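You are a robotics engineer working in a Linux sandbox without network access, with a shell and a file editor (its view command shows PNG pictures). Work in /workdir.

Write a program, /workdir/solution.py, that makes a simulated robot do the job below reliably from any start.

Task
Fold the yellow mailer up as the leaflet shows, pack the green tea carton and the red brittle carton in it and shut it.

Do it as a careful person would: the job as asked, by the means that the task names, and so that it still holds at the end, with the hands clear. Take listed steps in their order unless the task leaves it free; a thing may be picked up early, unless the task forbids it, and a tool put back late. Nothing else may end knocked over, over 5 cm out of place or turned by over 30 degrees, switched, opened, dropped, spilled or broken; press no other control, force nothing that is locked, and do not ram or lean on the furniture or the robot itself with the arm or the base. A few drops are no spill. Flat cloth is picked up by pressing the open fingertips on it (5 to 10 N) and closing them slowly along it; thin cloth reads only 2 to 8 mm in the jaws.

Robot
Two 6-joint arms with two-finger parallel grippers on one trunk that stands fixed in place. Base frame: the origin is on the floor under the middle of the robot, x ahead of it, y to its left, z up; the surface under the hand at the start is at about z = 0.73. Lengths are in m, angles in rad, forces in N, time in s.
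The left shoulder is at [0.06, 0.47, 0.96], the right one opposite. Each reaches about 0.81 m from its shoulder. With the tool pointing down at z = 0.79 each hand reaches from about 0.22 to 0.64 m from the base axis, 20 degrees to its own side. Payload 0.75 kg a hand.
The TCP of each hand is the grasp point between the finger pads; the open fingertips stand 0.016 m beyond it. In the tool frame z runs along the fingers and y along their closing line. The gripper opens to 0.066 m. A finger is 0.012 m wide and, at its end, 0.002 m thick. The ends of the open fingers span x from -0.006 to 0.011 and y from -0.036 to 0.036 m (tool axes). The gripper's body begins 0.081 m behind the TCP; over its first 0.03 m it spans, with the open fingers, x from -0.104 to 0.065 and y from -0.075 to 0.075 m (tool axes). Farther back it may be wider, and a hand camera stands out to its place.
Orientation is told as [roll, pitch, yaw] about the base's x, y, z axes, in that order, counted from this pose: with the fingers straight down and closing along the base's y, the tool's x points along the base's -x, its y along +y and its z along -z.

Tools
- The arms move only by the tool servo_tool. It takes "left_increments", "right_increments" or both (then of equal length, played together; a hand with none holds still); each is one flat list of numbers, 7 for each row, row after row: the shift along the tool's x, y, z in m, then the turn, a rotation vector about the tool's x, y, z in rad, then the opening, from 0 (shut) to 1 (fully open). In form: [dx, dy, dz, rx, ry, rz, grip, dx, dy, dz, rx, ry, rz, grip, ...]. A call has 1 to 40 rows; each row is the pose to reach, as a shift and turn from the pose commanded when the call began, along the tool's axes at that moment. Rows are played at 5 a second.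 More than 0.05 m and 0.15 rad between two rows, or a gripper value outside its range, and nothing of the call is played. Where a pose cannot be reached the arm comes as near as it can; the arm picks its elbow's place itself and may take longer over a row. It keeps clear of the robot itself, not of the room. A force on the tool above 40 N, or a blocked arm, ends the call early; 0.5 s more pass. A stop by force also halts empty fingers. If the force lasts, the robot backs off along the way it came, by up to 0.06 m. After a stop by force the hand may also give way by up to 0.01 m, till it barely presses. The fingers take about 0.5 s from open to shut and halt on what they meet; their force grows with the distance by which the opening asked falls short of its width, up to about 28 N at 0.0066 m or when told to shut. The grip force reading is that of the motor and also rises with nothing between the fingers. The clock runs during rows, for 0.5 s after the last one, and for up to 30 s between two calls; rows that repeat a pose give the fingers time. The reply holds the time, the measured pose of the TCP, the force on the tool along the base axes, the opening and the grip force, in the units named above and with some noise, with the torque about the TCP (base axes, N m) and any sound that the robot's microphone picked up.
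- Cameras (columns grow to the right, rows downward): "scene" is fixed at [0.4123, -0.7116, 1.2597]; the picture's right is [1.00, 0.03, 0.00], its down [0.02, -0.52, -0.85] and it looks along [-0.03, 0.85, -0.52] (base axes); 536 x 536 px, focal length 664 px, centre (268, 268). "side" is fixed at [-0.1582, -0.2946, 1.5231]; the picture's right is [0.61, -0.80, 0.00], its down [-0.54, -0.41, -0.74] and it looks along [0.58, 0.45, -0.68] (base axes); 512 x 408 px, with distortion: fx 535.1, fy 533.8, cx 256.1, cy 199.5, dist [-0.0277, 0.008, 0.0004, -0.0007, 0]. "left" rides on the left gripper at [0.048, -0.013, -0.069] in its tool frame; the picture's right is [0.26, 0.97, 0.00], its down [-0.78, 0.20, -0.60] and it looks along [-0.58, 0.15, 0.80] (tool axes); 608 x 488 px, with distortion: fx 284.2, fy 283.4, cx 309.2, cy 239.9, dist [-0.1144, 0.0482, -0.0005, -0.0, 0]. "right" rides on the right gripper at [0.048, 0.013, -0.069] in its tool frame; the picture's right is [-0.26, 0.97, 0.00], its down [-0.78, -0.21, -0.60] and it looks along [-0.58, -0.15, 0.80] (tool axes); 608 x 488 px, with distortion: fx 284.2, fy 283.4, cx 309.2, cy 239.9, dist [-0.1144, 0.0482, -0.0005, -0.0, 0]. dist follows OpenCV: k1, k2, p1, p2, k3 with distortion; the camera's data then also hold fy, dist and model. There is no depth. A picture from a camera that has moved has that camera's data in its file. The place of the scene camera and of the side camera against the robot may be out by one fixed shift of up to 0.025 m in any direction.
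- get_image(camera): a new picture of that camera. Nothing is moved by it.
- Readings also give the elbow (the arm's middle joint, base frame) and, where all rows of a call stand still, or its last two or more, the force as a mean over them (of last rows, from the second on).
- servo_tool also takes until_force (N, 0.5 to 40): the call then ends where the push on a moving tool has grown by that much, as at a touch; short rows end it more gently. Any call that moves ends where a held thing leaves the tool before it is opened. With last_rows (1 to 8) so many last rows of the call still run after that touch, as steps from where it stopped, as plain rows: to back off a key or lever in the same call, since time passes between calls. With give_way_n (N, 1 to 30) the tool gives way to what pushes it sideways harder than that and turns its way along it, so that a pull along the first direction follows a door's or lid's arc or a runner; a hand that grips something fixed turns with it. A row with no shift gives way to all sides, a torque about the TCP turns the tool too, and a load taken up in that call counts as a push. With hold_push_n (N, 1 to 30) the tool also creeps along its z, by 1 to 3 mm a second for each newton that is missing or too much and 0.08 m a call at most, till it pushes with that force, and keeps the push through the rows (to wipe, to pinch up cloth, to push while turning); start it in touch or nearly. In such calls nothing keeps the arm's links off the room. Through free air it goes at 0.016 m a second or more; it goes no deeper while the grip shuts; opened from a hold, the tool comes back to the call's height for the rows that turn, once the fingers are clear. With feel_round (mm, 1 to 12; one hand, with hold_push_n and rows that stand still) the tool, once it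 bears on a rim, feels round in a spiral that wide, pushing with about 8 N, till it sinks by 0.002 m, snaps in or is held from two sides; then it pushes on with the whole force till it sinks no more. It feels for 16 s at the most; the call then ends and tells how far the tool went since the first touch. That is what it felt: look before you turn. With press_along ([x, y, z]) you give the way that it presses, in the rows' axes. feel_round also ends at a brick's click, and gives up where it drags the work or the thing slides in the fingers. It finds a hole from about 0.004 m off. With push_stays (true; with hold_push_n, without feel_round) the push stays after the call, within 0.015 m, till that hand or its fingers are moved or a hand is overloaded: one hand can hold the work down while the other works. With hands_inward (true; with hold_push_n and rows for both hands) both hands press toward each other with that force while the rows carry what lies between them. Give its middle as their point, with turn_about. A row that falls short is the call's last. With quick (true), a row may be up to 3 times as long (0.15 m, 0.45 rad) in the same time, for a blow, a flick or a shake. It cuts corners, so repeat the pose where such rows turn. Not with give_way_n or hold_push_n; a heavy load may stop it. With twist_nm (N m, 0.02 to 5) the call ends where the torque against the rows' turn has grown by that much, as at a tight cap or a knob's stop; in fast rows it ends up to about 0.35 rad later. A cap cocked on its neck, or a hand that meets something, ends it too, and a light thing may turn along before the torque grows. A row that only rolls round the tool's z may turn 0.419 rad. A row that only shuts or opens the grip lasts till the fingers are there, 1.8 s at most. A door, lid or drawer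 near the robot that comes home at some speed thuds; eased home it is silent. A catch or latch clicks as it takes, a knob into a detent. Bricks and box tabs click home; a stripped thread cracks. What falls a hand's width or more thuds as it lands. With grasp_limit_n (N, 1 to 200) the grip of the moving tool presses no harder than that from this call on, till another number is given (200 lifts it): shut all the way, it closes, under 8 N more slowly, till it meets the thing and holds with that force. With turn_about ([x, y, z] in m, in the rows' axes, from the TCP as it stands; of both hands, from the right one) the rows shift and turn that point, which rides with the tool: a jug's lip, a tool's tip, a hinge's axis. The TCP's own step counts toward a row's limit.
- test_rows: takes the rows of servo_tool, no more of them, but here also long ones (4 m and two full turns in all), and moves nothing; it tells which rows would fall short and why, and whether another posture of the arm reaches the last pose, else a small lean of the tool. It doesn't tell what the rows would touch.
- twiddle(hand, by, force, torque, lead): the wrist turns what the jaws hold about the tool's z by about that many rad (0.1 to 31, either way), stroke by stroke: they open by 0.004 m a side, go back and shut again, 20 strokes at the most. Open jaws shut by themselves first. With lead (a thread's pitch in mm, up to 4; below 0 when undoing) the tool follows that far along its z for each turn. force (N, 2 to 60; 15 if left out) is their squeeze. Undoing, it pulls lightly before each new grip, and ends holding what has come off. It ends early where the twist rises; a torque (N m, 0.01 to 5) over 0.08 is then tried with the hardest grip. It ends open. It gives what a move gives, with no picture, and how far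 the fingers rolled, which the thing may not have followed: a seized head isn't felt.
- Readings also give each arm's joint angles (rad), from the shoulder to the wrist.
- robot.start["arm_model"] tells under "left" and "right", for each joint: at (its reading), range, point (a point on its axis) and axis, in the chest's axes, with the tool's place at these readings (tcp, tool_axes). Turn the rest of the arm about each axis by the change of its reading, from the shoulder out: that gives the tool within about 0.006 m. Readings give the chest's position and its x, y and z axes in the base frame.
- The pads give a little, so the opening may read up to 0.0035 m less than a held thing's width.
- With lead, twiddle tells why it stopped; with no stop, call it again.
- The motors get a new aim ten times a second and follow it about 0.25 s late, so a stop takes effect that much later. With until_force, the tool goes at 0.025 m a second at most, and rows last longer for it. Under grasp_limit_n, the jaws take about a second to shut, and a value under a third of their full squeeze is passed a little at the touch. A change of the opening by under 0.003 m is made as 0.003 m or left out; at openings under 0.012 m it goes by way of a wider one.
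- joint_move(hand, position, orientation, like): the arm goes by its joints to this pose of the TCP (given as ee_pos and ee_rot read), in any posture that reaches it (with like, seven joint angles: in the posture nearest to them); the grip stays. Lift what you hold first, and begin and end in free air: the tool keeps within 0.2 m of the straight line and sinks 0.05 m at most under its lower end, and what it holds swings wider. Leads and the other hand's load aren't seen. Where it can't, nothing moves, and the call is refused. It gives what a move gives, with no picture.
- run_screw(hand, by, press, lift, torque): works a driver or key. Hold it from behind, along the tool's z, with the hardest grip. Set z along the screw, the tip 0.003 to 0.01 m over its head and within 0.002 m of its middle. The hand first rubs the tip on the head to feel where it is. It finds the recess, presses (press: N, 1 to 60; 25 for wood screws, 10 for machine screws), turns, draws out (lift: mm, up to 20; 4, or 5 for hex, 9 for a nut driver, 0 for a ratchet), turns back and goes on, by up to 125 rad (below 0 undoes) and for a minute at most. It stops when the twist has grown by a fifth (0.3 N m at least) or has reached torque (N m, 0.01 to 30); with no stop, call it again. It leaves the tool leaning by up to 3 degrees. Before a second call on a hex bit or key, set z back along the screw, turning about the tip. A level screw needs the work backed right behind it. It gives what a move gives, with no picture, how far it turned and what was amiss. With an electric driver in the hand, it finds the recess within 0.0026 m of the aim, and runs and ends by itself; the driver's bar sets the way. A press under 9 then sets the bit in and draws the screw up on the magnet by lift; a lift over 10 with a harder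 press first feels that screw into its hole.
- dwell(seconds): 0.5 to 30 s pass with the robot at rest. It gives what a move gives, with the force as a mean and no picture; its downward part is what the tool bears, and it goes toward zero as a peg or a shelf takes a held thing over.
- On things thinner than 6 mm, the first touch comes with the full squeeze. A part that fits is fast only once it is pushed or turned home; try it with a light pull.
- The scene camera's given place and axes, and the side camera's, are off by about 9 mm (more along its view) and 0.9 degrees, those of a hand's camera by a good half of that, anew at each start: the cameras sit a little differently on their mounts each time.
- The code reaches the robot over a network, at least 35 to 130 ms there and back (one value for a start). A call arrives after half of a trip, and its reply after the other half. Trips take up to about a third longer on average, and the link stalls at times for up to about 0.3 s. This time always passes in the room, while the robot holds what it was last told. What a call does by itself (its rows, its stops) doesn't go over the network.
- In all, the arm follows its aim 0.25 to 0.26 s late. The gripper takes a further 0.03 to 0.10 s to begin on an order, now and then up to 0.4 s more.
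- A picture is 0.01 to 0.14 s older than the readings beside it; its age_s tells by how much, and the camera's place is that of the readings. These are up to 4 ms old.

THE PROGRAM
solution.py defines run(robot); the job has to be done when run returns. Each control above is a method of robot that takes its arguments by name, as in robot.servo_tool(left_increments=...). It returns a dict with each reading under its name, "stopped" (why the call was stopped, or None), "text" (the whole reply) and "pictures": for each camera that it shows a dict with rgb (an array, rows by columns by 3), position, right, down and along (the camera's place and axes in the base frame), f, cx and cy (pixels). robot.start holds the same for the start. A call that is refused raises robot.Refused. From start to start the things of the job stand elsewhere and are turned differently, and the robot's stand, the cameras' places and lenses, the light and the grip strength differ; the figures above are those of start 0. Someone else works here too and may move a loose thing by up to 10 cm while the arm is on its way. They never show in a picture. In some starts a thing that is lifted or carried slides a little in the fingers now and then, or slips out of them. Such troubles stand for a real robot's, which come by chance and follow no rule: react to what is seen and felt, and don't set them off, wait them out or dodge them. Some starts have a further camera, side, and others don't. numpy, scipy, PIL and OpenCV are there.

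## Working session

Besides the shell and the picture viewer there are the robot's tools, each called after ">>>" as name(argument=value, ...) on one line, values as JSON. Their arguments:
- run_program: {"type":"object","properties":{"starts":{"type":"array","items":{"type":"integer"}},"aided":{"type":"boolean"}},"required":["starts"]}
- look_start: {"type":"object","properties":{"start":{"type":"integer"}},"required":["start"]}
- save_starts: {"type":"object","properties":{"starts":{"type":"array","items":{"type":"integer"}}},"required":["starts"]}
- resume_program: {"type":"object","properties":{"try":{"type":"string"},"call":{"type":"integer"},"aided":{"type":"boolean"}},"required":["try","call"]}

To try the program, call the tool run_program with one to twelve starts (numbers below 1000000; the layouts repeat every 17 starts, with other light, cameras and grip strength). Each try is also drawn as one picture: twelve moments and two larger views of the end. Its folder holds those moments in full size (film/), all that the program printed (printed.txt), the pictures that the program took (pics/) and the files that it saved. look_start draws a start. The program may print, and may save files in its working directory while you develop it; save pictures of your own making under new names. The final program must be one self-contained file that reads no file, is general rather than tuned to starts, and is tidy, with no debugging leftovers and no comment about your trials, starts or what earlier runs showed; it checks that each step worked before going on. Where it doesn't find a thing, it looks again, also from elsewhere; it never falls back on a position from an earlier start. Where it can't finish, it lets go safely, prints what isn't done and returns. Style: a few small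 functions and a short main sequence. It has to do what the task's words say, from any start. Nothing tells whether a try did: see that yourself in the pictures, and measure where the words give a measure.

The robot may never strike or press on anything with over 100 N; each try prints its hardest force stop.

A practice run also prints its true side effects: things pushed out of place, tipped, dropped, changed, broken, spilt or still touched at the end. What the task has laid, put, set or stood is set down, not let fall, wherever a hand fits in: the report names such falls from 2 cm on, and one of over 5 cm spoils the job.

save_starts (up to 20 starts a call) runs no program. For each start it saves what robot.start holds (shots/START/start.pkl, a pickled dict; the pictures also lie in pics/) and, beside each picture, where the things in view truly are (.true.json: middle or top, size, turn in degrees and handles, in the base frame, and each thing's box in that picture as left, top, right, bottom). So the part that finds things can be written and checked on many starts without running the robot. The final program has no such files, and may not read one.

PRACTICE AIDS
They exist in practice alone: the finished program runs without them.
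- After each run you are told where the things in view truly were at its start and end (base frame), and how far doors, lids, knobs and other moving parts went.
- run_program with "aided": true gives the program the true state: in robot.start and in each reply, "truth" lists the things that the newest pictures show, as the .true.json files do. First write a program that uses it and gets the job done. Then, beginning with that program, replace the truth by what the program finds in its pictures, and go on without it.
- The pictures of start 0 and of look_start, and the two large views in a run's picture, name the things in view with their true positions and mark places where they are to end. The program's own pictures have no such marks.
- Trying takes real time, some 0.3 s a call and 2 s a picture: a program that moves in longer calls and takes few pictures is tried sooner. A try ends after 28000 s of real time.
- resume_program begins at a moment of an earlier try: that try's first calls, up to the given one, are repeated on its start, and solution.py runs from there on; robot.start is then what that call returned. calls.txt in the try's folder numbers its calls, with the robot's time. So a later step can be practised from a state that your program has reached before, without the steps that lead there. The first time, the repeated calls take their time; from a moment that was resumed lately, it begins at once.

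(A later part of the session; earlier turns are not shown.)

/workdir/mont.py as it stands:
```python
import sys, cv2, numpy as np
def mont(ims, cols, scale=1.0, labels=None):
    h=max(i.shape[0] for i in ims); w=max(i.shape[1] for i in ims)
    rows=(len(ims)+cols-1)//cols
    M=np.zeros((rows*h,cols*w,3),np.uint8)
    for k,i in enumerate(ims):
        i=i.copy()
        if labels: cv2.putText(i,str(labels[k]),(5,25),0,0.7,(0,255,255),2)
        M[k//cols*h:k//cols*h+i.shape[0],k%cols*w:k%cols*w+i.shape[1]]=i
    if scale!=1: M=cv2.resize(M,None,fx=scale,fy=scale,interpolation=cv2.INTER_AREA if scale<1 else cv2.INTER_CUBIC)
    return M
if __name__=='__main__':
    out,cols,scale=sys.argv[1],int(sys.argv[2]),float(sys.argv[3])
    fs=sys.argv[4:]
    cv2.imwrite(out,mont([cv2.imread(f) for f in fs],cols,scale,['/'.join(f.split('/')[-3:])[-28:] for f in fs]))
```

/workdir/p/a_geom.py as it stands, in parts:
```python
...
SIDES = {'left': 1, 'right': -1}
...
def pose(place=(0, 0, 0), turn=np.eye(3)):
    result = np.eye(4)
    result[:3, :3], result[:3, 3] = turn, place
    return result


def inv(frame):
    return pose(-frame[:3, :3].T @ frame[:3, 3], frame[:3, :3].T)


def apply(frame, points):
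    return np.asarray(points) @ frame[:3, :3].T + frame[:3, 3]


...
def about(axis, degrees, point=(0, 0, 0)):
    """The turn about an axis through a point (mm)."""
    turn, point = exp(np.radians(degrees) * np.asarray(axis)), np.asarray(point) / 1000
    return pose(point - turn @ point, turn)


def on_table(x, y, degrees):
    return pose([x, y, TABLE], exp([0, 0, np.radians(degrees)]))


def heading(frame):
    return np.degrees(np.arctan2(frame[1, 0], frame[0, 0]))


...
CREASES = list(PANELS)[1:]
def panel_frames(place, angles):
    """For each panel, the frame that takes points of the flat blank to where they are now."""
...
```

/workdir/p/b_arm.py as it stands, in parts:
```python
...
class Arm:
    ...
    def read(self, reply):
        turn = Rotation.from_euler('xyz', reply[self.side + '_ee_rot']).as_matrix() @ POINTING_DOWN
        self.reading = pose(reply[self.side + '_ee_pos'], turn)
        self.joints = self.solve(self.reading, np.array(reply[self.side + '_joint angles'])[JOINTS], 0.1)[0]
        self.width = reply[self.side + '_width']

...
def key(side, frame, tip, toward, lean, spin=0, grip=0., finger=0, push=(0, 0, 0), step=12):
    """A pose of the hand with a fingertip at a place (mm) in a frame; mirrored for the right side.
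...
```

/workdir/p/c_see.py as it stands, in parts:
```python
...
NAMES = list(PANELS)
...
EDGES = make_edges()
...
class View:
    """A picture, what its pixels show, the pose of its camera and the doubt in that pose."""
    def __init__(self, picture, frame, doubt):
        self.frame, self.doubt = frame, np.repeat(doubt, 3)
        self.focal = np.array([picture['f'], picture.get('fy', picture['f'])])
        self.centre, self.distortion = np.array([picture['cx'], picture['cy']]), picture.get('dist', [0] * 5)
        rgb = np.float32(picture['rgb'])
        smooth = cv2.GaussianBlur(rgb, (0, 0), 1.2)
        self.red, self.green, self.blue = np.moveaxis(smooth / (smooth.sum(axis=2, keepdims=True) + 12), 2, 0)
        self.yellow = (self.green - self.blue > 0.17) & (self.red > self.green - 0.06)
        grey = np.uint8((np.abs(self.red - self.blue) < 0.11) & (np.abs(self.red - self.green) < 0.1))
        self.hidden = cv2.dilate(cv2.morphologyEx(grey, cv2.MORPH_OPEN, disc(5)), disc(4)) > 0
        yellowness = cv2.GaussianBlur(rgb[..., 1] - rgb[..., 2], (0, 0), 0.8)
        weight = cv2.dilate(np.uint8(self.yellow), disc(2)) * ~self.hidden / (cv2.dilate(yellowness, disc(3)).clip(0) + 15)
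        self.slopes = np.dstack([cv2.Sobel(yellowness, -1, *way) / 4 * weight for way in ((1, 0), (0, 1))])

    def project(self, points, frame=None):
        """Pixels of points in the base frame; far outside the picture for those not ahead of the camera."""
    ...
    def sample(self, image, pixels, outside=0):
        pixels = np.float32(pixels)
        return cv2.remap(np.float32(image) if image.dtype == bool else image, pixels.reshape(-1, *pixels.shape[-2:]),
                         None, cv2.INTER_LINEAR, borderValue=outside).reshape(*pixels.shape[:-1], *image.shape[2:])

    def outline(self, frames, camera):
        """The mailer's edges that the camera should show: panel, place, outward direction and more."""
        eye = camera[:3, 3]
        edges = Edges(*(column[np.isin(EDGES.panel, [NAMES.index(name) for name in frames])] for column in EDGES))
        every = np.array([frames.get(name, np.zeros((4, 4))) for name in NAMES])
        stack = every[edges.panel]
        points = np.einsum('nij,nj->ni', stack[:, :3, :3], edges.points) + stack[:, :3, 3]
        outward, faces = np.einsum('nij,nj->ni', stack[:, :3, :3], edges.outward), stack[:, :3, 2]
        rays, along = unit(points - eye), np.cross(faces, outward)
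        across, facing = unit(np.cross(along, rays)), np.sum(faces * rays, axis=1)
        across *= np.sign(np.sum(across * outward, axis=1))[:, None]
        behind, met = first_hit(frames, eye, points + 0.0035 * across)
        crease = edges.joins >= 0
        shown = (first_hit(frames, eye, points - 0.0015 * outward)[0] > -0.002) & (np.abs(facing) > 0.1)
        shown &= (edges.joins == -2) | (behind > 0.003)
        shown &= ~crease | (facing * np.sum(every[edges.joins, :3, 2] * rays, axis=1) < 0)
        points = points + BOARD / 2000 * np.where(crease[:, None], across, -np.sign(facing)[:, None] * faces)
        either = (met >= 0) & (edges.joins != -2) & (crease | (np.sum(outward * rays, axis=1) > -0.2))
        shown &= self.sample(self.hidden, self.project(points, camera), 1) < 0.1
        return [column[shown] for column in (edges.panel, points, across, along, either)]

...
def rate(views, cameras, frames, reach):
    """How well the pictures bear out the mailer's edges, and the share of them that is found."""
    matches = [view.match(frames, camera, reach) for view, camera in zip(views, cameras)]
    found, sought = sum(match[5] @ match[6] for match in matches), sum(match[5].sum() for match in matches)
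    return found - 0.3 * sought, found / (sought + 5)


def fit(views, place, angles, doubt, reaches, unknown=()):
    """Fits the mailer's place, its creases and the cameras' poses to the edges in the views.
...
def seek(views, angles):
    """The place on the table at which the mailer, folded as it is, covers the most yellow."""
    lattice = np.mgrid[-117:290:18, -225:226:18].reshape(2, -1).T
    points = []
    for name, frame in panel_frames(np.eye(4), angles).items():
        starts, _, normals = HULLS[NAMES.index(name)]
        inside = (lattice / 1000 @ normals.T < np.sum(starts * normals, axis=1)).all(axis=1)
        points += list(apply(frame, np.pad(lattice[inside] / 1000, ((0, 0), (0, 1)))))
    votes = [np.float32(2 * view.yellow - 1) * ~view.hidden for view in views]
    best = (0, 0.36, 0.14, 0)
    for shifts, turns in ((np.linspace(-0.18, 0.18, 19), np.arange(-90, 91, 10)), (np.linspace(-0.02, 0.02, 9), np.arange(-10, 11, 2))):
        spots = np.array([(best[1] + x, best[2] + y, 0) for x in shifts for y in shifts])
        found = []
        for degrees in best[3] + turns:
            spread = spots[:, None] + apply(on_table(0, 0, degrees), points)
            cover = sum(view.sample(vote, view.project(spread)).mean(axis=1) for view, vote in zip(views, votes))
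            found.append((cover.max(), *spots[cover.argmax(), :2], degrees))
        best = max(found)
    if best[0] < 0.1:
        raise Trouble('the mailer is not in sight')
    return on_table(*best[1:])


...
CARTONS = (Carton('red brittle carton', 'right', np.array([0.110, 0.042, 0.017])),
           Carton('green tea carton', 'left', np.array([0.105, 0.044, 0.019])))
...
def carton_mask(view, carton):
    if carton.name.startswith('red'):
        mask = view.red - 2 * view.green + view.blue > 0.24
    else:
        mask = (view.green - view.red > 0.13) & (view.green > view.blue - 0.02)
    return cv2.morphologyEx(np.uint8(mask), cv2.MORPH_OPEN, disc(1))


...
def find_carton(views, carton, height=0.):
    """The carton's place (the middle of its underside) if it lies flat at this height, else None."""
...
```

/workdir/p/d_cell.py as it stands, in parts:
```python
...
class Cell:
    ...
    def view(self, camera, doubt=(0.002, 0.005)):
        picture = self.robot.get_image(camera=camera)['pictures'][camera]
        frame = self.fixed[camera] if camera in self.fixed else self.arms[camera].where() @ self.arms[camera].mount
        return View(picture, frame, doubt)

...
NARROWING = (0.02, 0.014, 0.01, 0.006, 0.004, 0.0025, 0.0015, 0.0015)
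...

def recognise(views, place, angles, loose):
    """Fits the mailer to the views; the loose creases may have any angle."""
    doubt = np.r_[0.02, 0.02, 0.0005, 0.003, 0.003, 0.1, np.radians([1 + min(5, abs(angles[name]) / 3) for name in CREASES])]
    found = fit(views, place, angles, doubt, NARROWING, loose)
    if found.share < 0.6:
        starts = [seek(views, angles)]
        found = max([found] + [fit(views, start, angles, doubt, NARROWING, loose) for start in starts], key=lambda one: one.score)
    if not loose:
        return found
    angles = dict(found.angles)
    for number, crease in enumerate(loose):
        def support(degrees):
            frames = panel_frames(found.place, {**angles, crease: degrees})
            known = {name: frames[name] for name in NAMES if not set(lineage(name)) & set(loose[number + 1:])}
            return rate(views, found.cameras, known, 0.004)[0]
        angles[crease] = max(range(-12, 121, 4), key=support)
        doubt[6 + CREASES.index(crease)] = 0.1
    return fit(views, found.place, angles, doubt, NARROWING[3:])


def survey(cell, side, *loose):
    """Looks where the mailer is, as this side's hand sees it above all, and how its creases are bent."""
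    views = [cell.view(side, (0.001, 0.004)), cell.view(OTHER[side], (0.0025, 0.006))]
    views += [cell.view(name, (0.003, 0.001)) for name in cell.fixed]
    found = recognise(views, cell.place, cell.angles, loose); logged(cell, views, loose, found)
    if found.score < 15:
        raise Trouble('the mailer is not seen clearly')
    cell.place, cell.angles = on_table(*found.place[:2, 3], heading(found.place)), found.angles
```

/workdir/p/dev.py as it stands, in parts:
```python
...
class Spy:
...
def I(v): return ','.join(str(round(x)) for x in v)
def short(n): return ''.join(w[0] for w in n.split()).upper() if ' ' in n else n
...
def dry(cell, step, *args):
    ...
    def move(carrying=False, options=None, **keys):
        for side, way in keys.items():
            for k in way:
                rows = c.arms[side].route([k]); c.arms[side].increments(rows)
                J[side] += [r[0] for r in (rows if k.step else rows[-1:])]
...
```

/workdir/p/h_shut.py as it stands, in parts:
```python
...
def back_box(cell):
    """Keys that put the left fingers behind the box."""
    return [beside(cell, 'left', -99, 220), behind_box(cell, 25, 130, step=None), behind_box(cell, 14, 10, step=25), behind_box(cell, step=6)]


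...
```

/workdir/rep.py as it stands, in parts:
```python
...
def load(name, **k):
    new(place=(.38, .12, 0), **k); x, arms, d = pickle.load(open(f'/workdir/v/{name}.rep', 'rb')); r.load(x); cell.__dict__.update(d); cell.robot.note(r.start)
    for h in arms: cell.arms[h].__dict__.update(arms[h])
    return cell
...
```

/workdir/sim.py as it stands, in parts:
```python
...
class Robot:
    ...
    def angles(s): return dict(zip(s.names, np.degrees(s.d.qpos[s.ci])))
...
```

View /workdir/runs/047_start9/film.png

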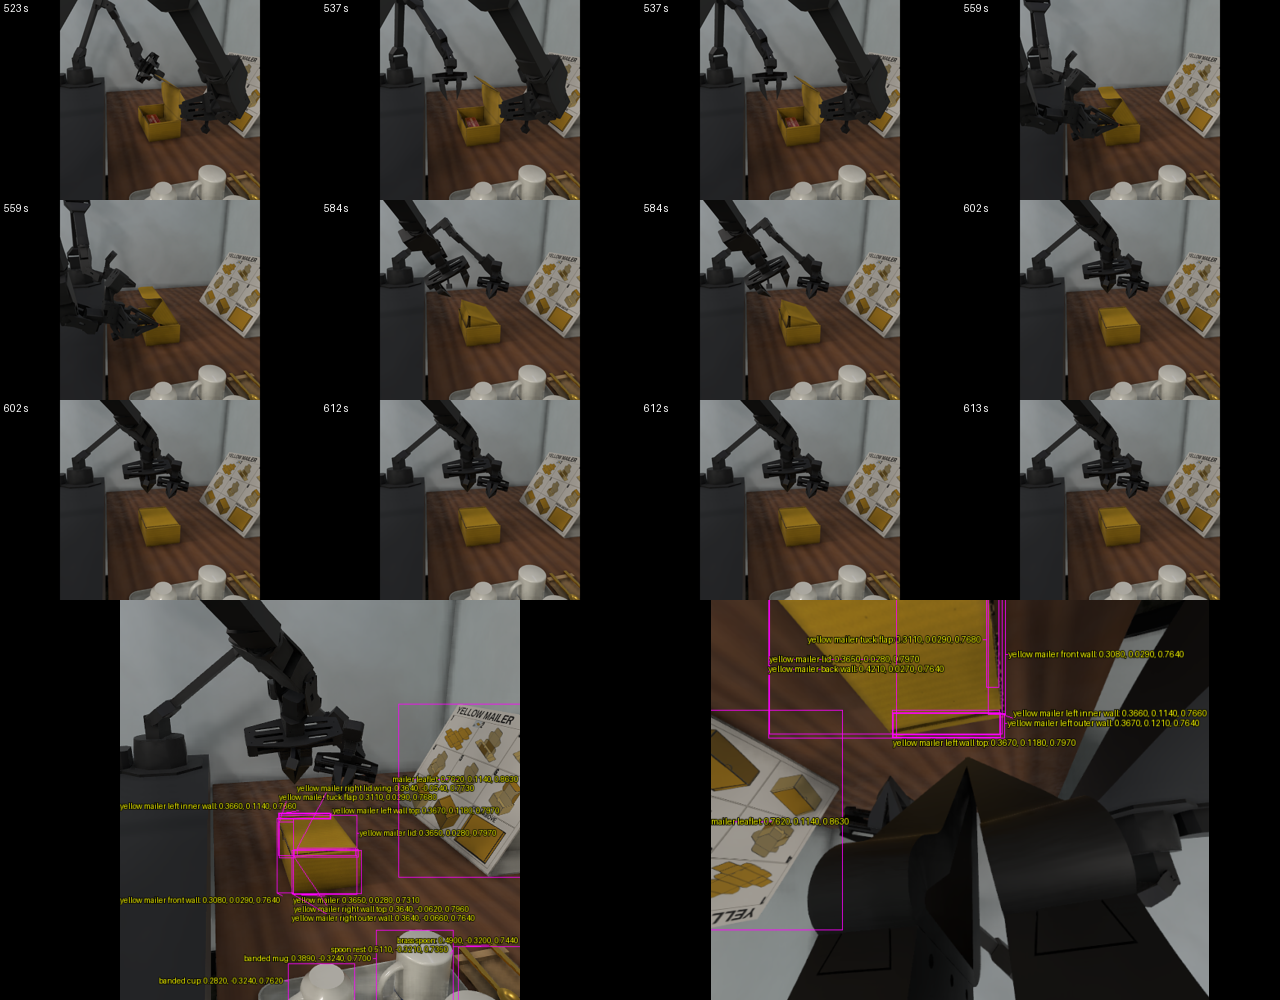

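```bash
cd /workdir; ls runs/047_start9 runs/047_start9/film runs/047_start9/pics; tail -52 runs/047_start9/calls.txt | cut -c1-200 | sed -n 15,26p; grep -h "leant\|lean" runs/*/log.txt runs/*/printed.txt | sort | uniq -c | sort -rn | head
```

```text
runs/047_start9:
calls.txt
film
film.png
log.txt
pics
placed.state
printed.txt
shut.state
solution.py
steered.state
survey272.pkl
survey285.pkl
survey299.pkl
survey307.pkl
wings.state

runs/047_start9/film:
00_523s.png
01_537s.png
02_537s.png
03_559s.png
04_559s.png
05_584s.png
06_584s.png
07_602s.png
08_602s.png
09_612s.png
10_612s.png
11_613s.png

runs/047_start9/pics:
309_side.json
309_side.png
314_left.json
314_left.png
315_right.json
315_right.png
316_scene.json
316_scene.png
317_side.json
317_side.png
327_right.json
327_right.png
328_left.json
328_left.png
329_scene.json
329_scene.png
330_side.json
330_side.png
341_right.json
341_right.png
342_left.json
342_left.png
343_scene.json
343_scene.png
344_side.json
344_side.png
349_right.json
349_right.png
350_left.json
350_left.png
351_scene.json
351_scene.png
352_side.json
352_side.png
354_scene.json
354_scene.png
355_side.json
355_side.png
356_left.json
356_left.png
357_right.json
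357_right.png
275 547.5 s servo_tool
276 549.9 s servo_tool
277 551.0 s servo_tool
278 552.2 s servo_tool
279 553.5 s servo_tool
280 557.7 s servo_tool
281 559.0 s servo_tool
282 559.1 s get_image
283 559.2 s get_image
284 559.2 s get_image
285 559.3 s get_image
286 568.3 s servo_tool
      1 TEXT 280 ['the left wrist leant on something, up to 6 N']
```

```bash
cd /workdir; python3 - <<'E'
import cv2, numpy as np
from mont import mont
f='runs/047_start9/pics/'
ims=[cv2.imread(f+n) for n in ('329_scene.png','330_side.png','327_right.png','328_left.png')]
ims=[cv2.resize(i,(640,int(640*i.shape[0]/i.shape[1]))) for i in ims]
H=max(i.shape[0] for i in ims); ims=[np.pad(i,((0,H-i.shape[0]),(0,0),(0,0))) for i in ims]
cv2.imwrite('v/a.png',np.vstack([np.hstack(ims[:2]),np.hstack(ims[2:])[:520]]))
E
```

```text
(no output)
```

View /workdir/v/a.png

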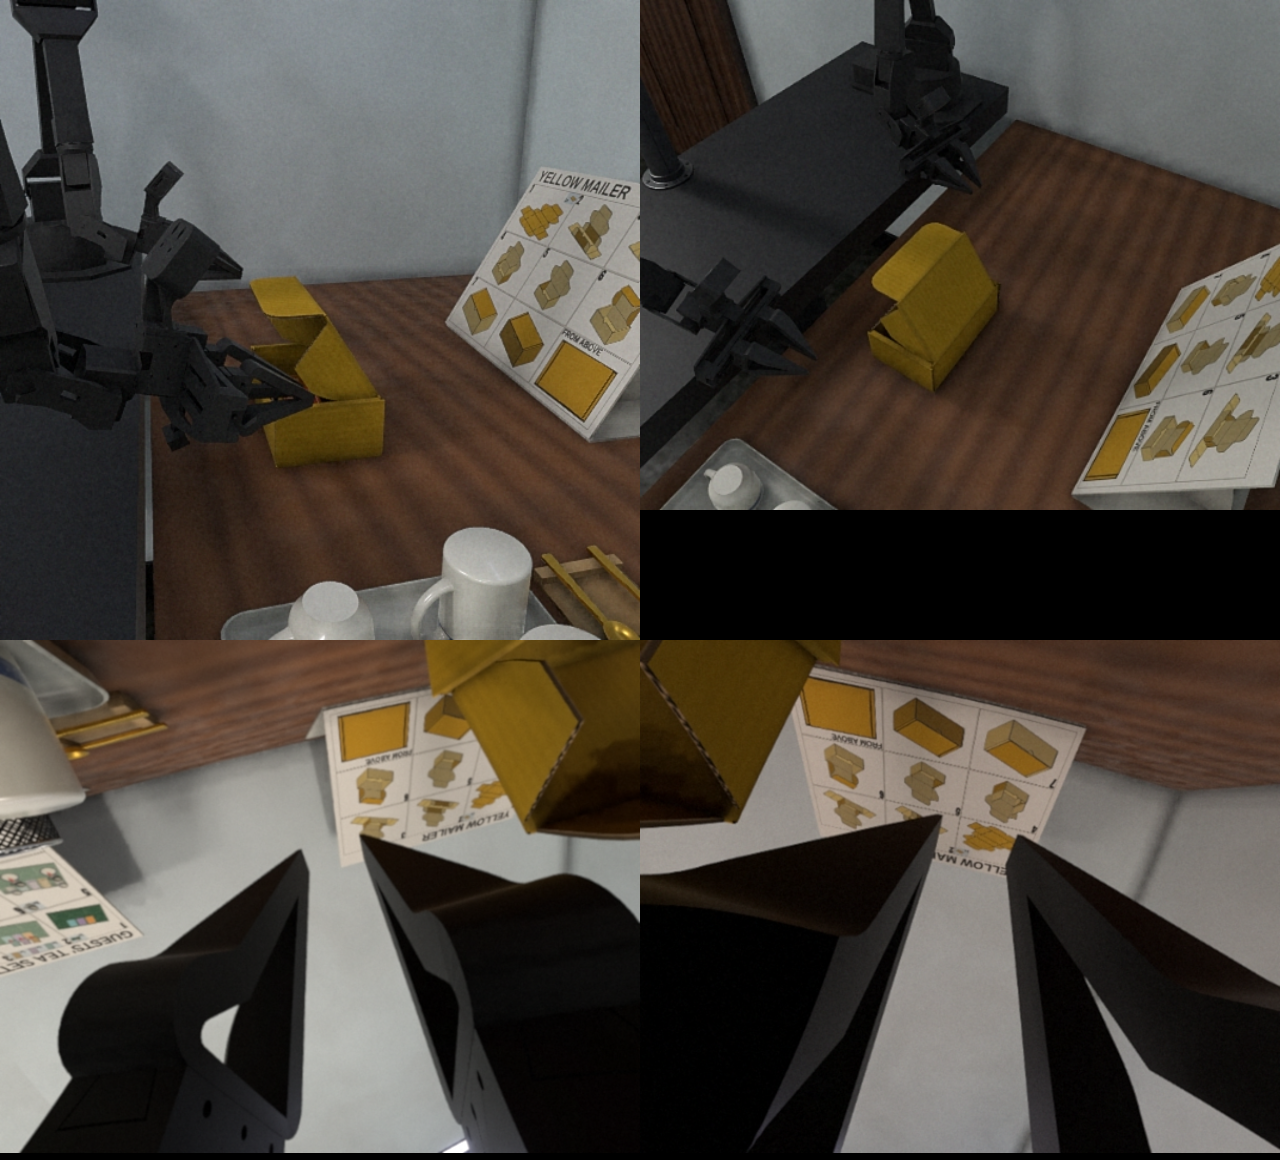

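```bash
cd /workdir; cut -c1-170 runs/042_start9/log.txt | head -70
```

```text
151   SEE 175 0.63 377,118,-2 moved 0,0,0 vs 3,-2,0 LWT 6(10) LIW 5(1) RFE -16
152 t313 back held err -2,2,1 w2 F 9,7,3 | 371,118 -2 | FW 87 BW 87 LFE? 89 LBE? 92 LOW? 47 LWT 10 RFE -17
155 t328 squeeze err 3,-5,6 w8 F 0,1,0 | 369,117 -2 | LBE 90 LOW 90 LWT 72 LIW 108
156 t329 light err 3,-5,6 w9 F -1,2,0 | 369,117 -2 | 
TEXT 157 ['heard: click, click']
157 t331 slid err 0,-4,1 w9 F 2,-4,-7 | 368,117 -2 | LWT 80 LIW 100
158 t333 out err 1,0,2 w27 F 0,1,-5 | 368,117 -2 | 
159 t337 seated err 0,4,2 w0 F 0,1,-5 | 369,118 -2 | 
163   SEE 113 0.71 372,115,-2 moved -5,-3,0 vs 3,-3,0 BW 88 LWT 89(80) LIW 92(99)
STATE left_done at call 163
164 t344 let go  | 366,116 -1 | 
165 t352 pinch err 2,1,0 w2 F -1,-2,11 | 372,116 -2 | FW 89
167 t363 ear over err -3,2,1 w0 F -4,-5,4 | 372,116 -2 | RBE 151
168 t366 back err -1,4,1 w0 F 5,4,-6 | 372,116 -2 | RBE 87
170 t378 ear over err 4,0,3 w0 F -2,-6,4 | 372,116 -2 | RFE 154
171 t380 front err 1,1,2 w0 F 4,5,-7 | 372,116 -2 | RFE 89
175   SEE 130 0.60 375,115,-2 moved 2,0,0 vs 3,-1,0 LWT 89(80) LIW 92(99)
STATE right_ears at call 175
177 t386 lifted err -1,1,3 w66 F -5,-4,4 | 372,155 -2 tilt 6 | 
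178 t388 down err -1,2,3 w66 F -5,-5,3 | 372,117 -1 | ROW 9.3 RWT 4.6 RIW 4.1
179 t396 up err 4,-3,3 w66 F -6,-10,4 | 372,117 -1 | RBE 90 ROW 90 RWT 28 RIW 12
184   SEE 84 0.55 376,116,-1 moved 1,1,1 vs 4,-1,0 LWT 90(80) LIW 91(99) RBE 85(90) ROW 48(90) RWT 6(12) RIW 6(1)
STATE right_raised at call 184
187 t413 squeeze err 5,7,11 w20 F -2,-3,3 | 373,117 -1 | RWT 88 RIW 78
188 t414 light err 5,6,11 w21 F -2,-6,4 | 373,117 -1 | 
189 t417 slid err 1,6,3 w23 F 1,3,0 | 372,116 -2 | 
190 t418 squeeze err 1,0,4 w8 F -4,-8,3 | 372,116 -1 | RWT 70 RIW 110
191 t419 light err 1,0,4 w8 F -4,-8,3 | 372,116 -1 | 
192 t422 slid err 2,-1,3 w8 F -6,-13,3 | 372,116 -1 | RWT 76 RIW 104
193 t423 squeeze err 3,0,4 w8 F 0,1,3 | 373,116 -1 | 
194 t424 light err 3,0,4 w9 F -4,-7,2 | 373,116 -1 | 
TEXT 195 ['heard: click, click']
195 t426 slid err -2,-1,-6 w9 F 2,5,-4 | 372,116 -2 | BW 89 RWT 81 RIW 100
196 t428 out err 0,-2,-3 w26 F -1,0,-4 | 372,116 -2 | 
197 t432 seated err -1,-1,-5 w0 F -1,0,-4 | 372,115 -2 | RWT 94 RIW 85
201   SEE 120 0.61 376,114,-2 moved 0,-2,-1 vs 4,-1,0 LWT 89(80) LIW 89(99) RFE 85(90) RBE 82(90) RWT 96 RIW 89(85)
STATE right_done at call 201
209 t443 gripped err -3,2,-2 w41 F 1,0,2 | 372,115 -2 | 
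     red 561,-130,730 0 true 557,-126,739 0 tilt 0
211 t448 set err -2,2,1 w41 F 0,0,2 | 372,115 -2 | 
     red 335,-115,730 90 true 329,-108,738 90 tilt 0
218   SEE 172 0.66 358,61,0 moved 3,1,0 vs 4,-3,0 LWT 90(80) LIW 93(99) RFE 82(90) RBE 80(90) RWT 99(94) RIW 86
STATE box at call 218
229 t469 gripped err 0,-4,0 w43 F -1,0,4 | 354,64 0 | 
     gre 451,508,730 115 true 445,508,740 117 tilt 0
231 t477 set err 5,-2,5 w43 F -4,3,7 | 363,58 1 | BW 87 lid -5.4
     gre 351,61,733 90 true 356,72,742 90 tilt 0
238   SEE 188 0.69 366,62,0 moved 8,0,0 vs 4,-2,0 LWT 89(80) LIW 94(99) RFE 80(90) RBE 79(90) RWT 99(94) RIW 82(85)
245 t492 gripped err -2,2,1 w41 F -3,-3,2 | 362,64 0 | lid? -1.4
     red 332,-111,730 88 true 327,-108,739 89 tilt 0
247 t497 set err 0,0,2 w41 F -1,-2,4 | 370,60 3 | 
     red 359,62,752 90 true 355,60,760 90 tilt 0
253   SEE 211 0.71 373,57,3 moved 7,-5,3 vs 4,-1,0 LWT 89(80) LIW 95(99) RFE 81(90) RBE 80(90) RWT 99(94) RIW 82(86)
STATE packed at call 253
254 t507 lid held err -2,1,2 w2 F -6,-5,3 | 370,58 3 | BW 89
```

```bash
cd /workdir; cat > replay.py <<'E'
"replay saved surveys: from replay import *"
import glob, pickle, sys
for f in sorted(glob.glob('/workdir/p/[a-w]_*.py')) + ['/workdir/p/dev.py']: exec(compile(open(f).read(), f, 'exec'))
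FULL = {short(n): n for n in CREASES}
def get(f):
    d = pickle.load(open(f if f.endswith('pkl') else glob.glob('/workdir/runs/%s*/survey%03d.pkl' % (f.split('/')[0], int(f.split('/')[1])))[0], 'rb'))
    d['views'] = [View({**p, 'rgb': cv2.imdecode(p['rgb'], 1)}, fr, do) for (c, p), fr, do in zip(d['pics'], d['frames'], d['doubts'])]
    return d
def show(d, found=None, out='/workdir/v/a.png', w=640):
    ims = []
    for i, ((c, p), v) in enumerate(zip(d['pics'], d['views'])):
        im = cv2.imdecode(p['rgb'], 1)[..., ::-1].copy(); k = w/im.shape[1]; im = cv2.resize(np.uint8(255*(im/255.)**.7), None, fx=k, fy=k)
        if found:
            pts = v.outline(panel_frames(found.place, found.angles), found.cameras[i])[1]
            for q in v.project(pts, found.cameras[i]) if len(pts) else []: cv2.circle(im, tuple(np.int32((q+.5)*k)), 1, (255, 0, 0), -1)
        ims.append(im[:int(w*.85)])
    H = max(i.shape[0] for i in ims); ims = [np.pad(i, ((0, H-i.shape[0]), (0, 0), (0, 0))) for i in ims] + [np.zeros((H, w, 3), 'u1')]*(len(ims) % 2)
    cv2.imwrite(out, np.vstack([np.hstack(ims[i:i+2]) for i in range(0, len(ims), 2)]))
E
python3 - <<'E'
from replay import *
for f in sorted(glob.glob('runs/0[34]*/survey*.pkl')):
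    if f[5:8] < '036': continue
    d = pickle.load(open(f,'rb'))
    print(f[5:8], f[-7:-4], [short(n) for n in d['loose']], ' '.join(f'{short(n)}{a:.0f}' for n,a in d['truth'].items() if abs(a)>4 and not (abs(a-90)<11 and n.endswith(('ear','top','inner wall','outer wall')))))
E
```

```text
036 109 ['FW'] FW13 BW48
036 117 [] FW83 BW48
036 134 [] FW83 BW148 LBE-10 RBE-10
037 109 ['FW'] FW14 BW48
037 117 [] FW87 BW48 LFE-18 RFE-18
037 126 [] FW87 BW140 LFE-18 RFE-18
037 137 [] FW90 BW73 RFE-18
037 146 [] FW91 BW73 LOW47 LWT10 RFE-18
037 156 [] FW90 BW72 LOW50 LWT31 LIW64 RFE-18
037 168 [] FW90 BW73 LOW40 LWT36
037 177 [] FW90 BW73 LOW38 LWT36 LIW78 ROW47 RWT7
037 187 [] FW89 BW72 LOW36 LWT36 LIW78 ROW50 RWT30 RIW62
038 109 ['FW'] FW13 BW48
038 117 [] FW87 BW48 LFE-17 RFE-17
038 126 [] FW87 BW140 LFE-17 RFE-17
038 137 [] FW90 BW70 RFE-17
038 146 [] FW90 BW70 LOW48 LWT10 RFE-17
038 151 ['BW'] FW90 BW70 LOW47 LWT10 RFE-17
038 161 [] FW87 BW87 LOW51 LWT56 LIW34 RFE-17
038 173 [] FW90 BW73 LOW36 LWT73 LIW43
038 182 [] FW90 BW73 LOW33 LWT71 LIW42 ROW48 RWT8
038 191 [] FW89 BW71 LOW40 LWT56 LIW34 ROW51 RWT30 RIW61
039 151 ['BW'] FW90 BW70 LOW47 LWT10 RFE-17
039 170 [] FW87 BW87 LOW51 LWT54 LIW46 RFE-17
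040 151 ['BW'] FW90 BW70 LOW47 LWT10 RFE-17
040 165 [] FW87 BW88 LWT76 LIW103 RFE-17
040 178 [] FW89 BW83 LWT78 LIW102
040 187 [] FW90 BW83 LWT78 LIW102 RWT12
040 200 [] FW90 BW83 LWT78 LIW101 RWT75 RIW104
041 151 ['BW'] FW90 BW70 LOW47 LWT10 RFE-17
041 164 [] FW87 BW88 LWT70 LIW109 RFE-17
041 176 [] FW88 BW82 LWT53 LIW75
041 185 [] FW88 BW82 LWT52 LIW76 RWT12
041 197 [] FW88 BW84 LWT53 LIW75
041 214 [] FW88 BW88 LOW42 LWT51 LIW63
042 151 ['BW'] FW90 BW70 LOW47 LWT10 RFE-17
042 163 [] FW87 BW88 RFE-17
042 175 [] FW89 BW88
042 184 [] FW90 BW88 RWT12
042 201 [] FW90 BW89
042 218 [] FW90 BW89
042 238 [] FW89 BW89
042 253 [] FW89 BW89
043 266 [] FW89 BW91
044 264 [] FW89 BW90 TF60
044 276 [] FW89 BW91 TF60
045 273 [] FW89 BW90 TF60 LLW41 RLW41
045 289 [] FW89 BW90 TF60 LLW57 RLW56
046 286 [] FW89 BW91 TF60 LLW52 RLW51
047 272 [] FW90 BW90 TF60
047 285 [] FW90 BW91 lid31 TF58 LLW87 RLW86
047 299 [] FW89 BW91 lid67 TF104 LLW89 RLW89
047 307 [] FW89 BW91 lid89 TF91 LLW89 RLW89
```

```bash
cd /workdir; cat > t8.py <<'E'
from replay import *
import time
CASES = [('038/137', 'LFE LBE'), ('042/175', 'RFE RBE'), ('038/126', 'LFE LBE'), ('038/126', 'BW'), ('038/117', 'FW'), ('036/117', 'FW'), ('037/168', 'RFE RBE'), ('038/146', 'LOW'), ('042/184', 'ROW'), ('042/175', 'ROW'),
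 ('038/161', 'LOW LWT LIW'), ('037/156', 'LOW LWT LIW'), ('042/163', 'LOW LWT LIW'), ('042/201', 'ROW RWT RIW'), ('038/191', 'ROW RWT RIW'), ('043/266', 'lid TF'), ('044/264', 'lid TF'), ('045/273', 'lid LLW RLW'), ('045/289', 'lid LLW RLW'), ('046/286', 'lid LLW RLW'), ('047/285', 'lid LLW RLW'), ('047/285', 'lid TF LLW RLW'), ('047/299', 'lid TF LLW RLW'), ('047/307', 'lid TF LLW RLW')]
def one(c):
    f, loose = c; d = get(f); L = [FULL[k] for k in loose.split()]; t = time.process_time()
    found = recognise(d['views'], d['place'], d['angles'], L); m = d['m']
    return f"{f} {found.score:.0f} {found.share:.2f} vs {I(np.r_[found.place[:2, 3]*1000 - np.array(m['centre'][:2])*1000, heading(found.place)-m['yaw']-90])} " + ' '.join(f"{short(n)} {found.angles[n]:.0f}({d['truth'].get(n, 999):.0f})" for n in L) + f' {time.process_time()-t:.1f}s'
from multiprocessing import Pool
for s in Pool(4).map(one, CASES): print(s)
E
nproc; OMP_NUM_THREADS=1 OPENBLAS_NUM_THREADS=1 python3 t8.py
```

```text
2
038/137 103 0.52 vs 3,-1,0 LFE 86(89) LBE 93(92) 3.3s
042/175 128 0.60 vs 3,-1,0 RFE 87(89) RBE 86(87) 3.5s
038/126 164 0.66 vs 4,-1,0 LFE -17(-17) LBE 49(-1) 2.1s
038/126 148 0.64 vs 4,-1,0 BW 79(140) 1.1s
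038/117 145 0.65 vs 4,-3,0 FW 86(87) 1.3s
036/117 160 0.70 vs 4,-2,0 FW 83(83) 1.2s
037/168 111 0.56 vs 3,-1,0 RFE 81(83) RBE 82(84) 3.4s
038/146 117 0.58 vs 3,-1,0 LOW 48(48) 2.7s
042/184 83 0.55 vs 4,-1,0 ROW 48(90) 2.6s
042/175 129 0.60 vs 3,-1,0 ROW 0(0) 2.4s
038/161 172 0.70 vs 3,-2,0 LOW 49(51) LWT 74(56) LIW 17(34) 3.0s
037/156 104 0.55 vs 5,-3,0 LOW 39(50) LWT 118(31) LIW 94(64) 4.0s
042/163 35 0.39 vs 3,-2,0 LOW 101(90) LWT -1(80) LIW 122(99) 3.9s
042/201 122 0.60 vs 3,-3,0 ROW 91(90) RWT 119(94) RIW 64(85) 3.9s
038/191 70 0.48 vs 5,-1,0 ROW 91(51) RWT -6(30) RIW 22(61) 3.9s
043/266 95 0.53 vs 5,0,0 lid 90(1) TF 84(1) 3.1s
044/264 188 0.72 vs 4,-2,-1 lid 0(0) TF 61(60) 1.7s
045/273 187 0.67 vs 5,-2,0 lid -2(-0) LLW 41(41) RLW 40(41) 2.8s
045/289 197 0.69 vs 4,-2,0 lid 0(1) LLW 57(57) RLW 56(56) 3.9s
046/286 87 0.49 vs 4,-1,0 lid 89(2) LLW 71(52) RLW 74(51) 3.6s
047/285 123 0.70 vs 3,-2,0 lid 31(31) LLW 86(87) RLW 85(86) 3.4s
047/285 21 0.37 vs 4,-2,0 lid 49(31) TF -14(58) LLW 42(87) RLW 86(86) 3.9s
047/299 192 0.75 vs 5,0,0 lid 67(67) TF 105(104) LLW 88(89) RLW 104(89) 4.0s
047/307 162 0.67 vs 4,-3,0 lid 111(89) TF 66(91) LLW 17(89) RLW 101(89) 2.7s
```

```bash
cd /workdir; python3 - <<'E'
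s=open('p/c_see.py').read()
s=s.replace("""        yellowness = cv2.Gauss""","""        self.votes = np.float32(2 * self.yellow - 1) * ~self.hidden
        yellowness = cv2.Gauss""")
s=s.replace('''    def outline(self, frames, camera):''','''    def cover(self, frames, camera):
        """The yellow area that the panels cover in the picture, less the other area (square cm)."""
        mask = np.zeros(self.votes.shape, np.uint8)
        for name, frame in frames.items():
            rim = EDGES.points[(EDGES.panel == NAMES.index(name)) & (EDGES.joins != -2)]
            cv2.fillPoly(mask, [np.int32(self.project(apply(frame, rim), camera).round())], 1)
        return self.votes[mask > 0].sum() * (100 * np.linalg.norm(frames['floor'][:3, 3] - camera[:3, 3]) / self.focal[0]) ** 2

    def outline(self, frames, camera):''')
s=s.replace("""    votes = [np.float32(2 * view.yellow - 1) * ~view.hidden for view in views]
""","")
s=s.replace("view.sample(vote, view.project(spread)).mean(axis=1) for view, vote in zip(views, votes))","view.sample(view.votes, view.project(spread)).mean(axis=1) for view in views)")
open('p/c_see.py','w').write(s)
s=open('p/d_cell.py').read()
old=s[s.index("def recognise"):s.index("def survey")]
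new='''def support(views, found, angles, reach=0.004):
    """How well edges and outlines in the views agree with the mailer at these angles."""
    frames = panel_frames(found.place, angles)
    return rate(views, found.cameras, frames, reach)[0] + COVER * sum(view.cover(frames, camera) for view, camera in zip(views, found.cameras))


COVER = 0.5
def recognise(views, place, angles, loose):
    """Fits the mailer to the views; the loose creases may have any angle."""
    doubt = np.r_[0.02, 0.02, 0.0005, 0.003, 0.003, 0.1, np.radians([1 + min(5, abs(angles[name]) / 3) for name in CREASES])]
    found = fit(views, place, angles, doubt, NARROWING, loose)
    if found.share < 0.6:
        other = fit(views, seek(views, angles), angles, doubt, NARROWING, loose)
        found = max(found, other, key=lambda one: one.score)
    if not loose:
        return found
    bent = dict(found.angles)
    for crease in loose:
        def merit(degrees):
            return support(views, found, {**bent, crease: degrees}) - abs(degrees - angles[crease]) / 20
        bent[crease] = max(range(-20, 101, 5), key=merit)
        doubt[6 + CREASES.index(crease)] = 0.1
    return fit(views, found.place, bent, doubt, NARROWING[3:])


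'''
s=s.replace(old,new)
open('p/d_cell.py','w').write(s)
E
OMP_NUM_THREADS=1 OPENBLAS_NUM_THREADS=1 python3 t8.py
```

```text
038/137 102 0.52 vs 3,-2,0 LFE 88(89) LBE 91(92) 2.9s
042/175 128 0.60 vs 3,-1,0 RFE 87(89) RBE 86(87) 3.3s
038/126 167 0.68 vs 4,-1,0 LFE -17(-17) LBE -1(-1) 1.9s
038/126 148 0.64 vs 4,-1,0 BW 79(140) 1.2s
038/117 145 0.65 vs 4,-3,0 FW 86(87) 1.2s
036/117 160 0.70 vs 4,-2,0 FW 83(83) 1.1s
037/168 112 0.57 vs 3,-2,0 RFE 82(83) RBE 82(84) 3.0s
038/146 118 0.58 vs 3,-1,0 LOW 48(48) 2.5s
042/184 81 0.54 vs 3,-2,0 ROW 48(90) 2.4s
042/175 129 0.60 vs 3,-1,0 ROW 0(0) 2.4s
038/161 156 0.64 vs 3,-3,0 LOW 53(51) LWT 8(56) LIW 83(34) 2.8s
037/156 110 0.54 vs 4,-4,0 LOW 22(50) LWT 84(31) LIW 101(64) 3.9s
042/163 76 0.56 vs 4,-3,0 LOW 89(90) LWT 89(80) LIW 91(99) 3.7s
042/201 116 0.60 vs 4,-1,0 ROW 89(90) RWT 91(94) RIW 90(85) 3.9s
038/191 140 0.61 vs 5,-1,0 ROW 53(51) RWT 4(30) RIW 85(61) 3.9s
043/266 122 0.55 vs 4,-1,0 lid 3(1) TF 1(1) 3.0s
044/264 188 0.72 vs 4,-2,-1 lid 0(0) TF 61(60) 1.6s
045/273 188 0.67 vs 5,-2,0 lid -2(-0) LLW 41(41) RLW 40(41) 2.5s
045/289 198 0.70 vs 4,-2,0 lid 0(1) LLW 57(57) RLW 56(56) 3.5s
046/286 185 0.73 vs 4,-1,1 lid 1(2) LLW 51(52) RLW 48(51) 3.5s
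047/285 123 0.70 vs 4,-2,0 lid 31(31) LLW 86(87) RLW 85(86) 3.5s
047/285 122 0.70 vs 4,-2,0 lid 31(31) TF 59(58) LLW 86(87) RLW 85(86) 3.8s
047/299 195 0.76 vs 5,0,0 lid 67(67) TF 105(104) LLW 88(89) RLW 91(89) 4.2s
047/307 165 0.71 vs 4,-3,0 lid 99(89) TF 100(91) LLW 85(89) RLW 85(89) 3.0s
```

```bash
cd /workdir; cat runs/*/log.txt runs/*/printed.txt 2>/dev/null | grep "^TEXT" | sed 's/^TEXT [0-9]* //; s/[0-9][0-9.]*/N/g' | sort | uniq -c | sort -rn | cut -c1-420 | head -20; grep -l "Trouble" runs/*/printed.txt | head -20; ls runs | tail -42 | tr '\n' ' '
```

```text
      6 ["left hand out of reach, approached as far as the arm can: row N (row N: the arm would meet the robot's body; short by N m and N rad)"]
      4 ['stops so far: N, the hardest at N N', 'stopped in row N (left hand): the force on the tool passed its limit at N N (the readings are from after the stop); the commanded pose is now the measured one']
      3 ['stopped in row N (left hand): the held thing left the tool; the commanded pose is now the measured one']
      3 ['heard: click, click']
      2 ['stopped in row N (right hand): the held thing left the tool; the commanded pose is now the measured one']
      2 ["right hand out of reach, approached as far as the arm can: row N (row N: the arm would meet the robot's body; short by N m and N rad)"]
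      2 ["left hand out of reach, approached as far as the arm can: row N (row N: the arm can't take that pose from this posture; short by N m and N rad)"]
      1 ['the left wrist leant on something, up to N N']
runs/026_start9/printed.txt
runs/027_start9/printed.txt
runs/030_start9/printed.txt
runs/032_start0/printed.txt
runs/032_start7/printed.txt
runs/033_start0/printed.txt
runs/033_start4/printed.txt
runs/033_start9/printed.txt
runs/034_start9/printed.txt
runs/041_start9/printed.txt
runs/042_start9/printed.txt
021_start9 022_start9 023_start9 024_start9 025_start9 026_start9 027_start9 028_start9 029_start0 029_start12 029_start14 029_start2 029_start5 029_start6 030_start9 031_start0 031_start16 031_start2 031_start4 031_start7 032_start0 032_start16 032_start2 032_start4 032_start7 033_start0 033_start4 033_start9 034_start9 035_start9 036_start9 037_start9 038_start9 039_start9 040_start9 041_start9 042_start9 043_start9 044_start9 045_start9 046_start9 047_start9 
```

```bash
cd /workdir; cut -c1-150 runs/033_start0/log.txt | head -50; cat p/x12.py | head -40
```

```text
misfit [1.  0.9 0.7 1.2 0.5 0.5 0.6 1.5 0.7 0.6 0.4 0.7]
STATE cal at call 24
34 t38 gripped err -2,4,1 w42 | 307,149 -24 | 
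     red 424,-196,730 -45 true 426,-195,739 135 tilt 0
36 t42 set err -3,0,0 w42 | 307,149 -24 | 
     red 560,-135,730 0 true 561,-133,738 -180 tilt 0
50   SEE 253 0.84 313,128,-6 moved 3,8,-6 vs 2,-3,1 
56   SEE 258 0.87 314,123,-3 moved 4,3,-3 vs 1,-3,0 
57 t71 hold err -2,3,3 w0 | 312,126 -3 | 
62   SEE 170 0.83 314,125,-3 moved 0,2,0 vs 2,-1,0 
63 t80 pried err -2,6,-7 w66 | 312,126 -3 | LLW 39
68   SEE 178 0.80 315,124,-2 moved 0,0,0 vs 3,-2,1 LLW 15
70 t92 hold err 2,0,4 w0 | 313,128 -3 | LLW 15
72 t106 swung err 12,6,4 w66 | 315,127 -4 tilt 2 | BW 99 lid 4.0 LLW 17 RFE 2.1 ROW 2.4
77   SEE 149 0.72 317,125,-3 moved 2,0,-1 vs 2,-2,1 BW 49
84   SEE 270 0.82 375,123,-2 moved -10,3,-2 vs 2,-2,0 
90   SEE 266 0.82 380,122,-1 moved -5,2,-1 vs 1,-2,0 
STATE lid at call 90
93 t148 tilted err 1,2,0 w0 | 378,125 -1 tilt 9 | FW 8.5 BW 102
100   SEE 220 0.77 380,122,-1 moved 0,0,0 vs 1,-3,0 BW 52
STATE creased at call 100
101 t168 hold err -1,0,0 w0 | 379,125 -1 | FW 0.0 BW 52 lid 0.8
TEXT 102 ["left hand out of reach, approached as far as the arm can: row 6 (row 6: the arm would meet the robot's body; short by 0.007 m and 0.0 rad)"
103 t175 over err -119,1,-3 w66 | 379,125 -1 | 
TEXT 104 ["left hand out of reach, approached as far as the arm can: row 2 (row 2: the arm would meet the robot's body; short by 0.025 m and 0.017 rad
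108   SEE 95 0.56 380,123,-1 moved 0,1,0 vs 1,-2,0 FW 89(0) RFE -3(1)
STATE front at call 108
109 t185 hold err 1,4,4 w66 | 379,126 -2 | ROW -0.0
TEXT 110 ['stops so far: 1, the hardest at 51 N', 'stopped in row 27 (left hand): the force on the tool passed its limit at 51 N (the readings are fro
def expect(cell, **angles):
    full = {short(n): n for n in CREASES}
    for k, v in angles.items(): cell.angles[full[k]] = v
def s_drag(cell, x=.38):
    cell.move(right=away(cell, 'right', .12))
    drag(cell, on_table(x, 0.12, 0))
def s_crease(cell):
    crease_front_wall(cell, 40)
    cell.move(left=[key('left', cell.place, (-120, 25, 100), 0, 4, 180, 1, 1, step=None)])
    survey(cell, 'left', 'front wall'); keep(cell, 'creased')
def s_front(cell):
    cell.move(right=press(cell, 'right', 28, 73, -85, 45, 180)); say(cell, 'hold', 'right')
    push_front_wall(cell, 156, 5); expect(cell, FW=88, LFE=-5, RFE=-5); survey(cell, 'left'); keep(cell, 'front')
def s_back(cell):
    cell.move(right=away(cell, 'right', .1) + press(cell, 'right', 5, 170, -90, 45, -90, 1)); say(cell, 'hold', 'right')
    push_back_wall(cell, 165, 64, 5); expect(cell, BW=88, LBE=-5, RBE=-5, lid=-26); survey(cell, 'left'); keep(cell, 'walls')
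def s_ears(cell, side):
    o = OTHER[side]; S = side[0].upper()
    if side == 'right': cell.move(right=leave_front_wall(cell, 'right') + [beside(cell, 'right')])
    cell.move(**{o: away(cell, o, .1) + take_front_wall(cell, o)}); say(cell, 'pinch', o)
    for end in ('back', 'front'): push_ear(cell, side, end, 156, 4); say(cell, end, side); 'hits' in globals() and hits()
    expect(cell, **{S+'FE': 88, S+'BE': 88}); survey(cell, side); keep(cell, side + '_ears')
def s_raise(cell, side):
    S = side[0].upper()
    raise_side(cell, side, 3); expect(cell, **{S+'OW': 48, S+'WT': 5, S+'IW': 5}); survey(cell, side); keep(cell, side + '_raised')
def s_roll(cell, side):
    S = side[0].upper()
    roll_side(cell, side); expect(cell, **{S+'OW': 90, S+'WT': 90, S+'IW': 90}); survey(cell, side); keep(cell, side + '_done')
def contacts():
    import mujoco
    m, d = r.m, r.d; f = np.zeros(6); out = {}
    for i, (a, b) in enumerate(d.contact.geom):
        mujoco.mj_contactForce(m, d, i, f); k = m.geom(a).name + '/' + m.geom(b).name
        o = out.setdefault(k, [0, 0]); o[0] += f[0]; o[1] = o[1] + f[0]*apply(inv(cell.place), d.contact.pos[i])*1000
    print('   C', {k: (round(v[0], 1), (v[1]/v[0]).round().tolist()) for k, v in out.items() if v[0] > .3})
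```

```bash
cd /workdir; cat > /tmp/c.py <<'E'
load('walls')
for bw in (38, 44, 50, 78):
    for y in (.11, .125):
        out = []
        for x in (.37, .38, .39, .40, .41):
            cell.angles['back wall'] = bw; cell.place = on_table(x, y, -2); out.append(dry(cell, push_back_wall, 156, 1))
        print(bw, y, out)
cell.angles['back wall'] = 44; cell.place = on_table(.39, .12, -2); dry(cell, push_back_wall, 156, 1); print((np.array(dry.J['left'])[::3]*57.3).round())
E
python3 rep.py /tmp/x.py "$(cat /tmp/c.py)"
```

```text
38 0.11 ['l3j1 21N', 'l1j1 22N', 'Xl', 'Xl', 'Xl']
38 0.125 ['l3j1 21N', 'l1j1 22N', 'Xl', 'Xl', 'Xl']
44 0.11 ['l5j1 20N', 'l3j1 21N', 'l2j1 22N', 'Xl', 'Xl']
44 0.125 ['l4j1 20N', 'l3j1 21N', 'l1j1 23N', 'Xl', 'Xl']
50 0.11 ['l6j1 20N', 'l5j1 21N', 'l4j1 22N', 'l2j1 23N', 'l0j1 24N']
50 0.125 ['l6j1 20N', 'l5j1 21N', 'l4j1 22N', 'l2j1 23N', 'l0j1 25N']
78 0.11 ['l10j1 19N', 'l9j1 19N', 'l7j1 20N', 'l6j1 21N', 'l4j1 22N']
78 0.125 ['l10j1 19N', 'l9j1 19N', 'l7j1 20N', 'l5j1 21N', 'l4j1 22N']
[[   6.   14.  120.   51.   56.  -70.]
 [  -3.   67.   67.   74.   95. -118.]
 [   3.   67.   68.   78.   91. -118.]
 [   9.   67.   68.   82.   87. -116.]
 [   9.   61.   76.   82.   86. -119.]
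 [   9.   58.   79.   80.   88. -120.]
 [  10.   58.   79.   76.   92. -120.]
 [  11.   58.   80.   71.   94. -121.]
 [  14.   52.   87.   64.   82. -123.]
 [  18.   45.   96.   56.   66. -119.]
 [  18.   45.   96.   56.   66. -119.]
 [  18.   45.   96.   56.   66. -119.]
 [  15.   51.   90.   62.   79. -123.]
 [  12.   56.   82.   69.   91. -123.]
 [  10.   58.   79.   77.   91. -120.]
 [   0.   59.   78.   70.   97. -121.]]
```

```bash
cd /workdir; cat > /tmp/c.py <<'E'
load('both')
def seat(cell, side, spin, tilt):
    frame = cell.place @ pose((0.002, SIDES[side] * 0.087, 0.067)) @ about((0, -1, 0), tilt)
    at = lambda h, s=spin, **more: key(side, pose((0, 0, h / 1000)) @ frame, (0, 0, 0), -90, 0, s, **more)
    cell.move(**{side: [at(30, 180, step=None), at(30), at(0)]})
for side in SIDES:
    for x in (.365, .38, .395):
        cell.place = on_table(x, .12, 0); print(side, x, [dry(cell, seat, side, spin, tilt) for spin in (90, -90) for tilt in (15, 26)])
load('wings')
for y in (.015, .03):
    out = []
    for x in (.36, .37, .38, .39):
        cell.place = on_table(x, y, 0); out.append(dry(cell, lambda c: c.move(left=back_box(c)[1:])))
    print(y, out)
E
python3 rep.py /tmp/x.py "$(cat /tmp/c.py)"
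python3 - <<'E'
from replay import *
for f, c, lv in (('042/238', 1, .0026), ('042/253', 0, .0216), ('047/272', 0, .0216)):
    d = get(f)
    for (cam, _), v in zip(d['pics'], d['views']):
        p = find_carton([v], CARTONS[c], lv); print(f, cam, p is not None and (I((inv(d['place']) @ p)[:3, 3]*1000), round(heading(p))), carton_mask(v, CARTONS[c]).sum())
E
```

```text
left 0.365 ['l23j5 15N', 'Xl', 'l49j1 15N', 'l50j1 15N']
left 0.38 ['l25j5 15N', 'Xl', 'l48j1 15N', 'l49j1 15N']
left 0.395 ['l28j5 15N', 'l1j5 15N', 'l46j1 15N', 'l48j1 15N']
right 0.365 ['r15j5 30N', 'r4j5 25N', 'r15j1 31N', 'r18j1 26N']
right 0.38 ['r15j1 33N', 'r6j5 27N', 'r13j1 34N', 'r17j1 27N']
right 0.395 ['r13j1 38N', 'r8j5 28N', 'r11j1 39N', 'r15j1 29N']
0.015 ['l6j1 23N', 'l4j1 24N', 'l3j1 25N', 'l1j1 28N']
0.03 ['l7j1 22N', 'l6j1 23N', 'l4j1 24N', 'l2j1 26N']
042/238 left False 661
042/238 right False 266
042/238 scene False 0
042/238 side False 28
042/253 right ('-3,14,22', 88) 1562
042/253 left False 1857
042/253 scene False 8
042/253 side False 287
047/272 left False 173
047/272 right False 0
047/272 scene False 8
047/272 side False 159
```

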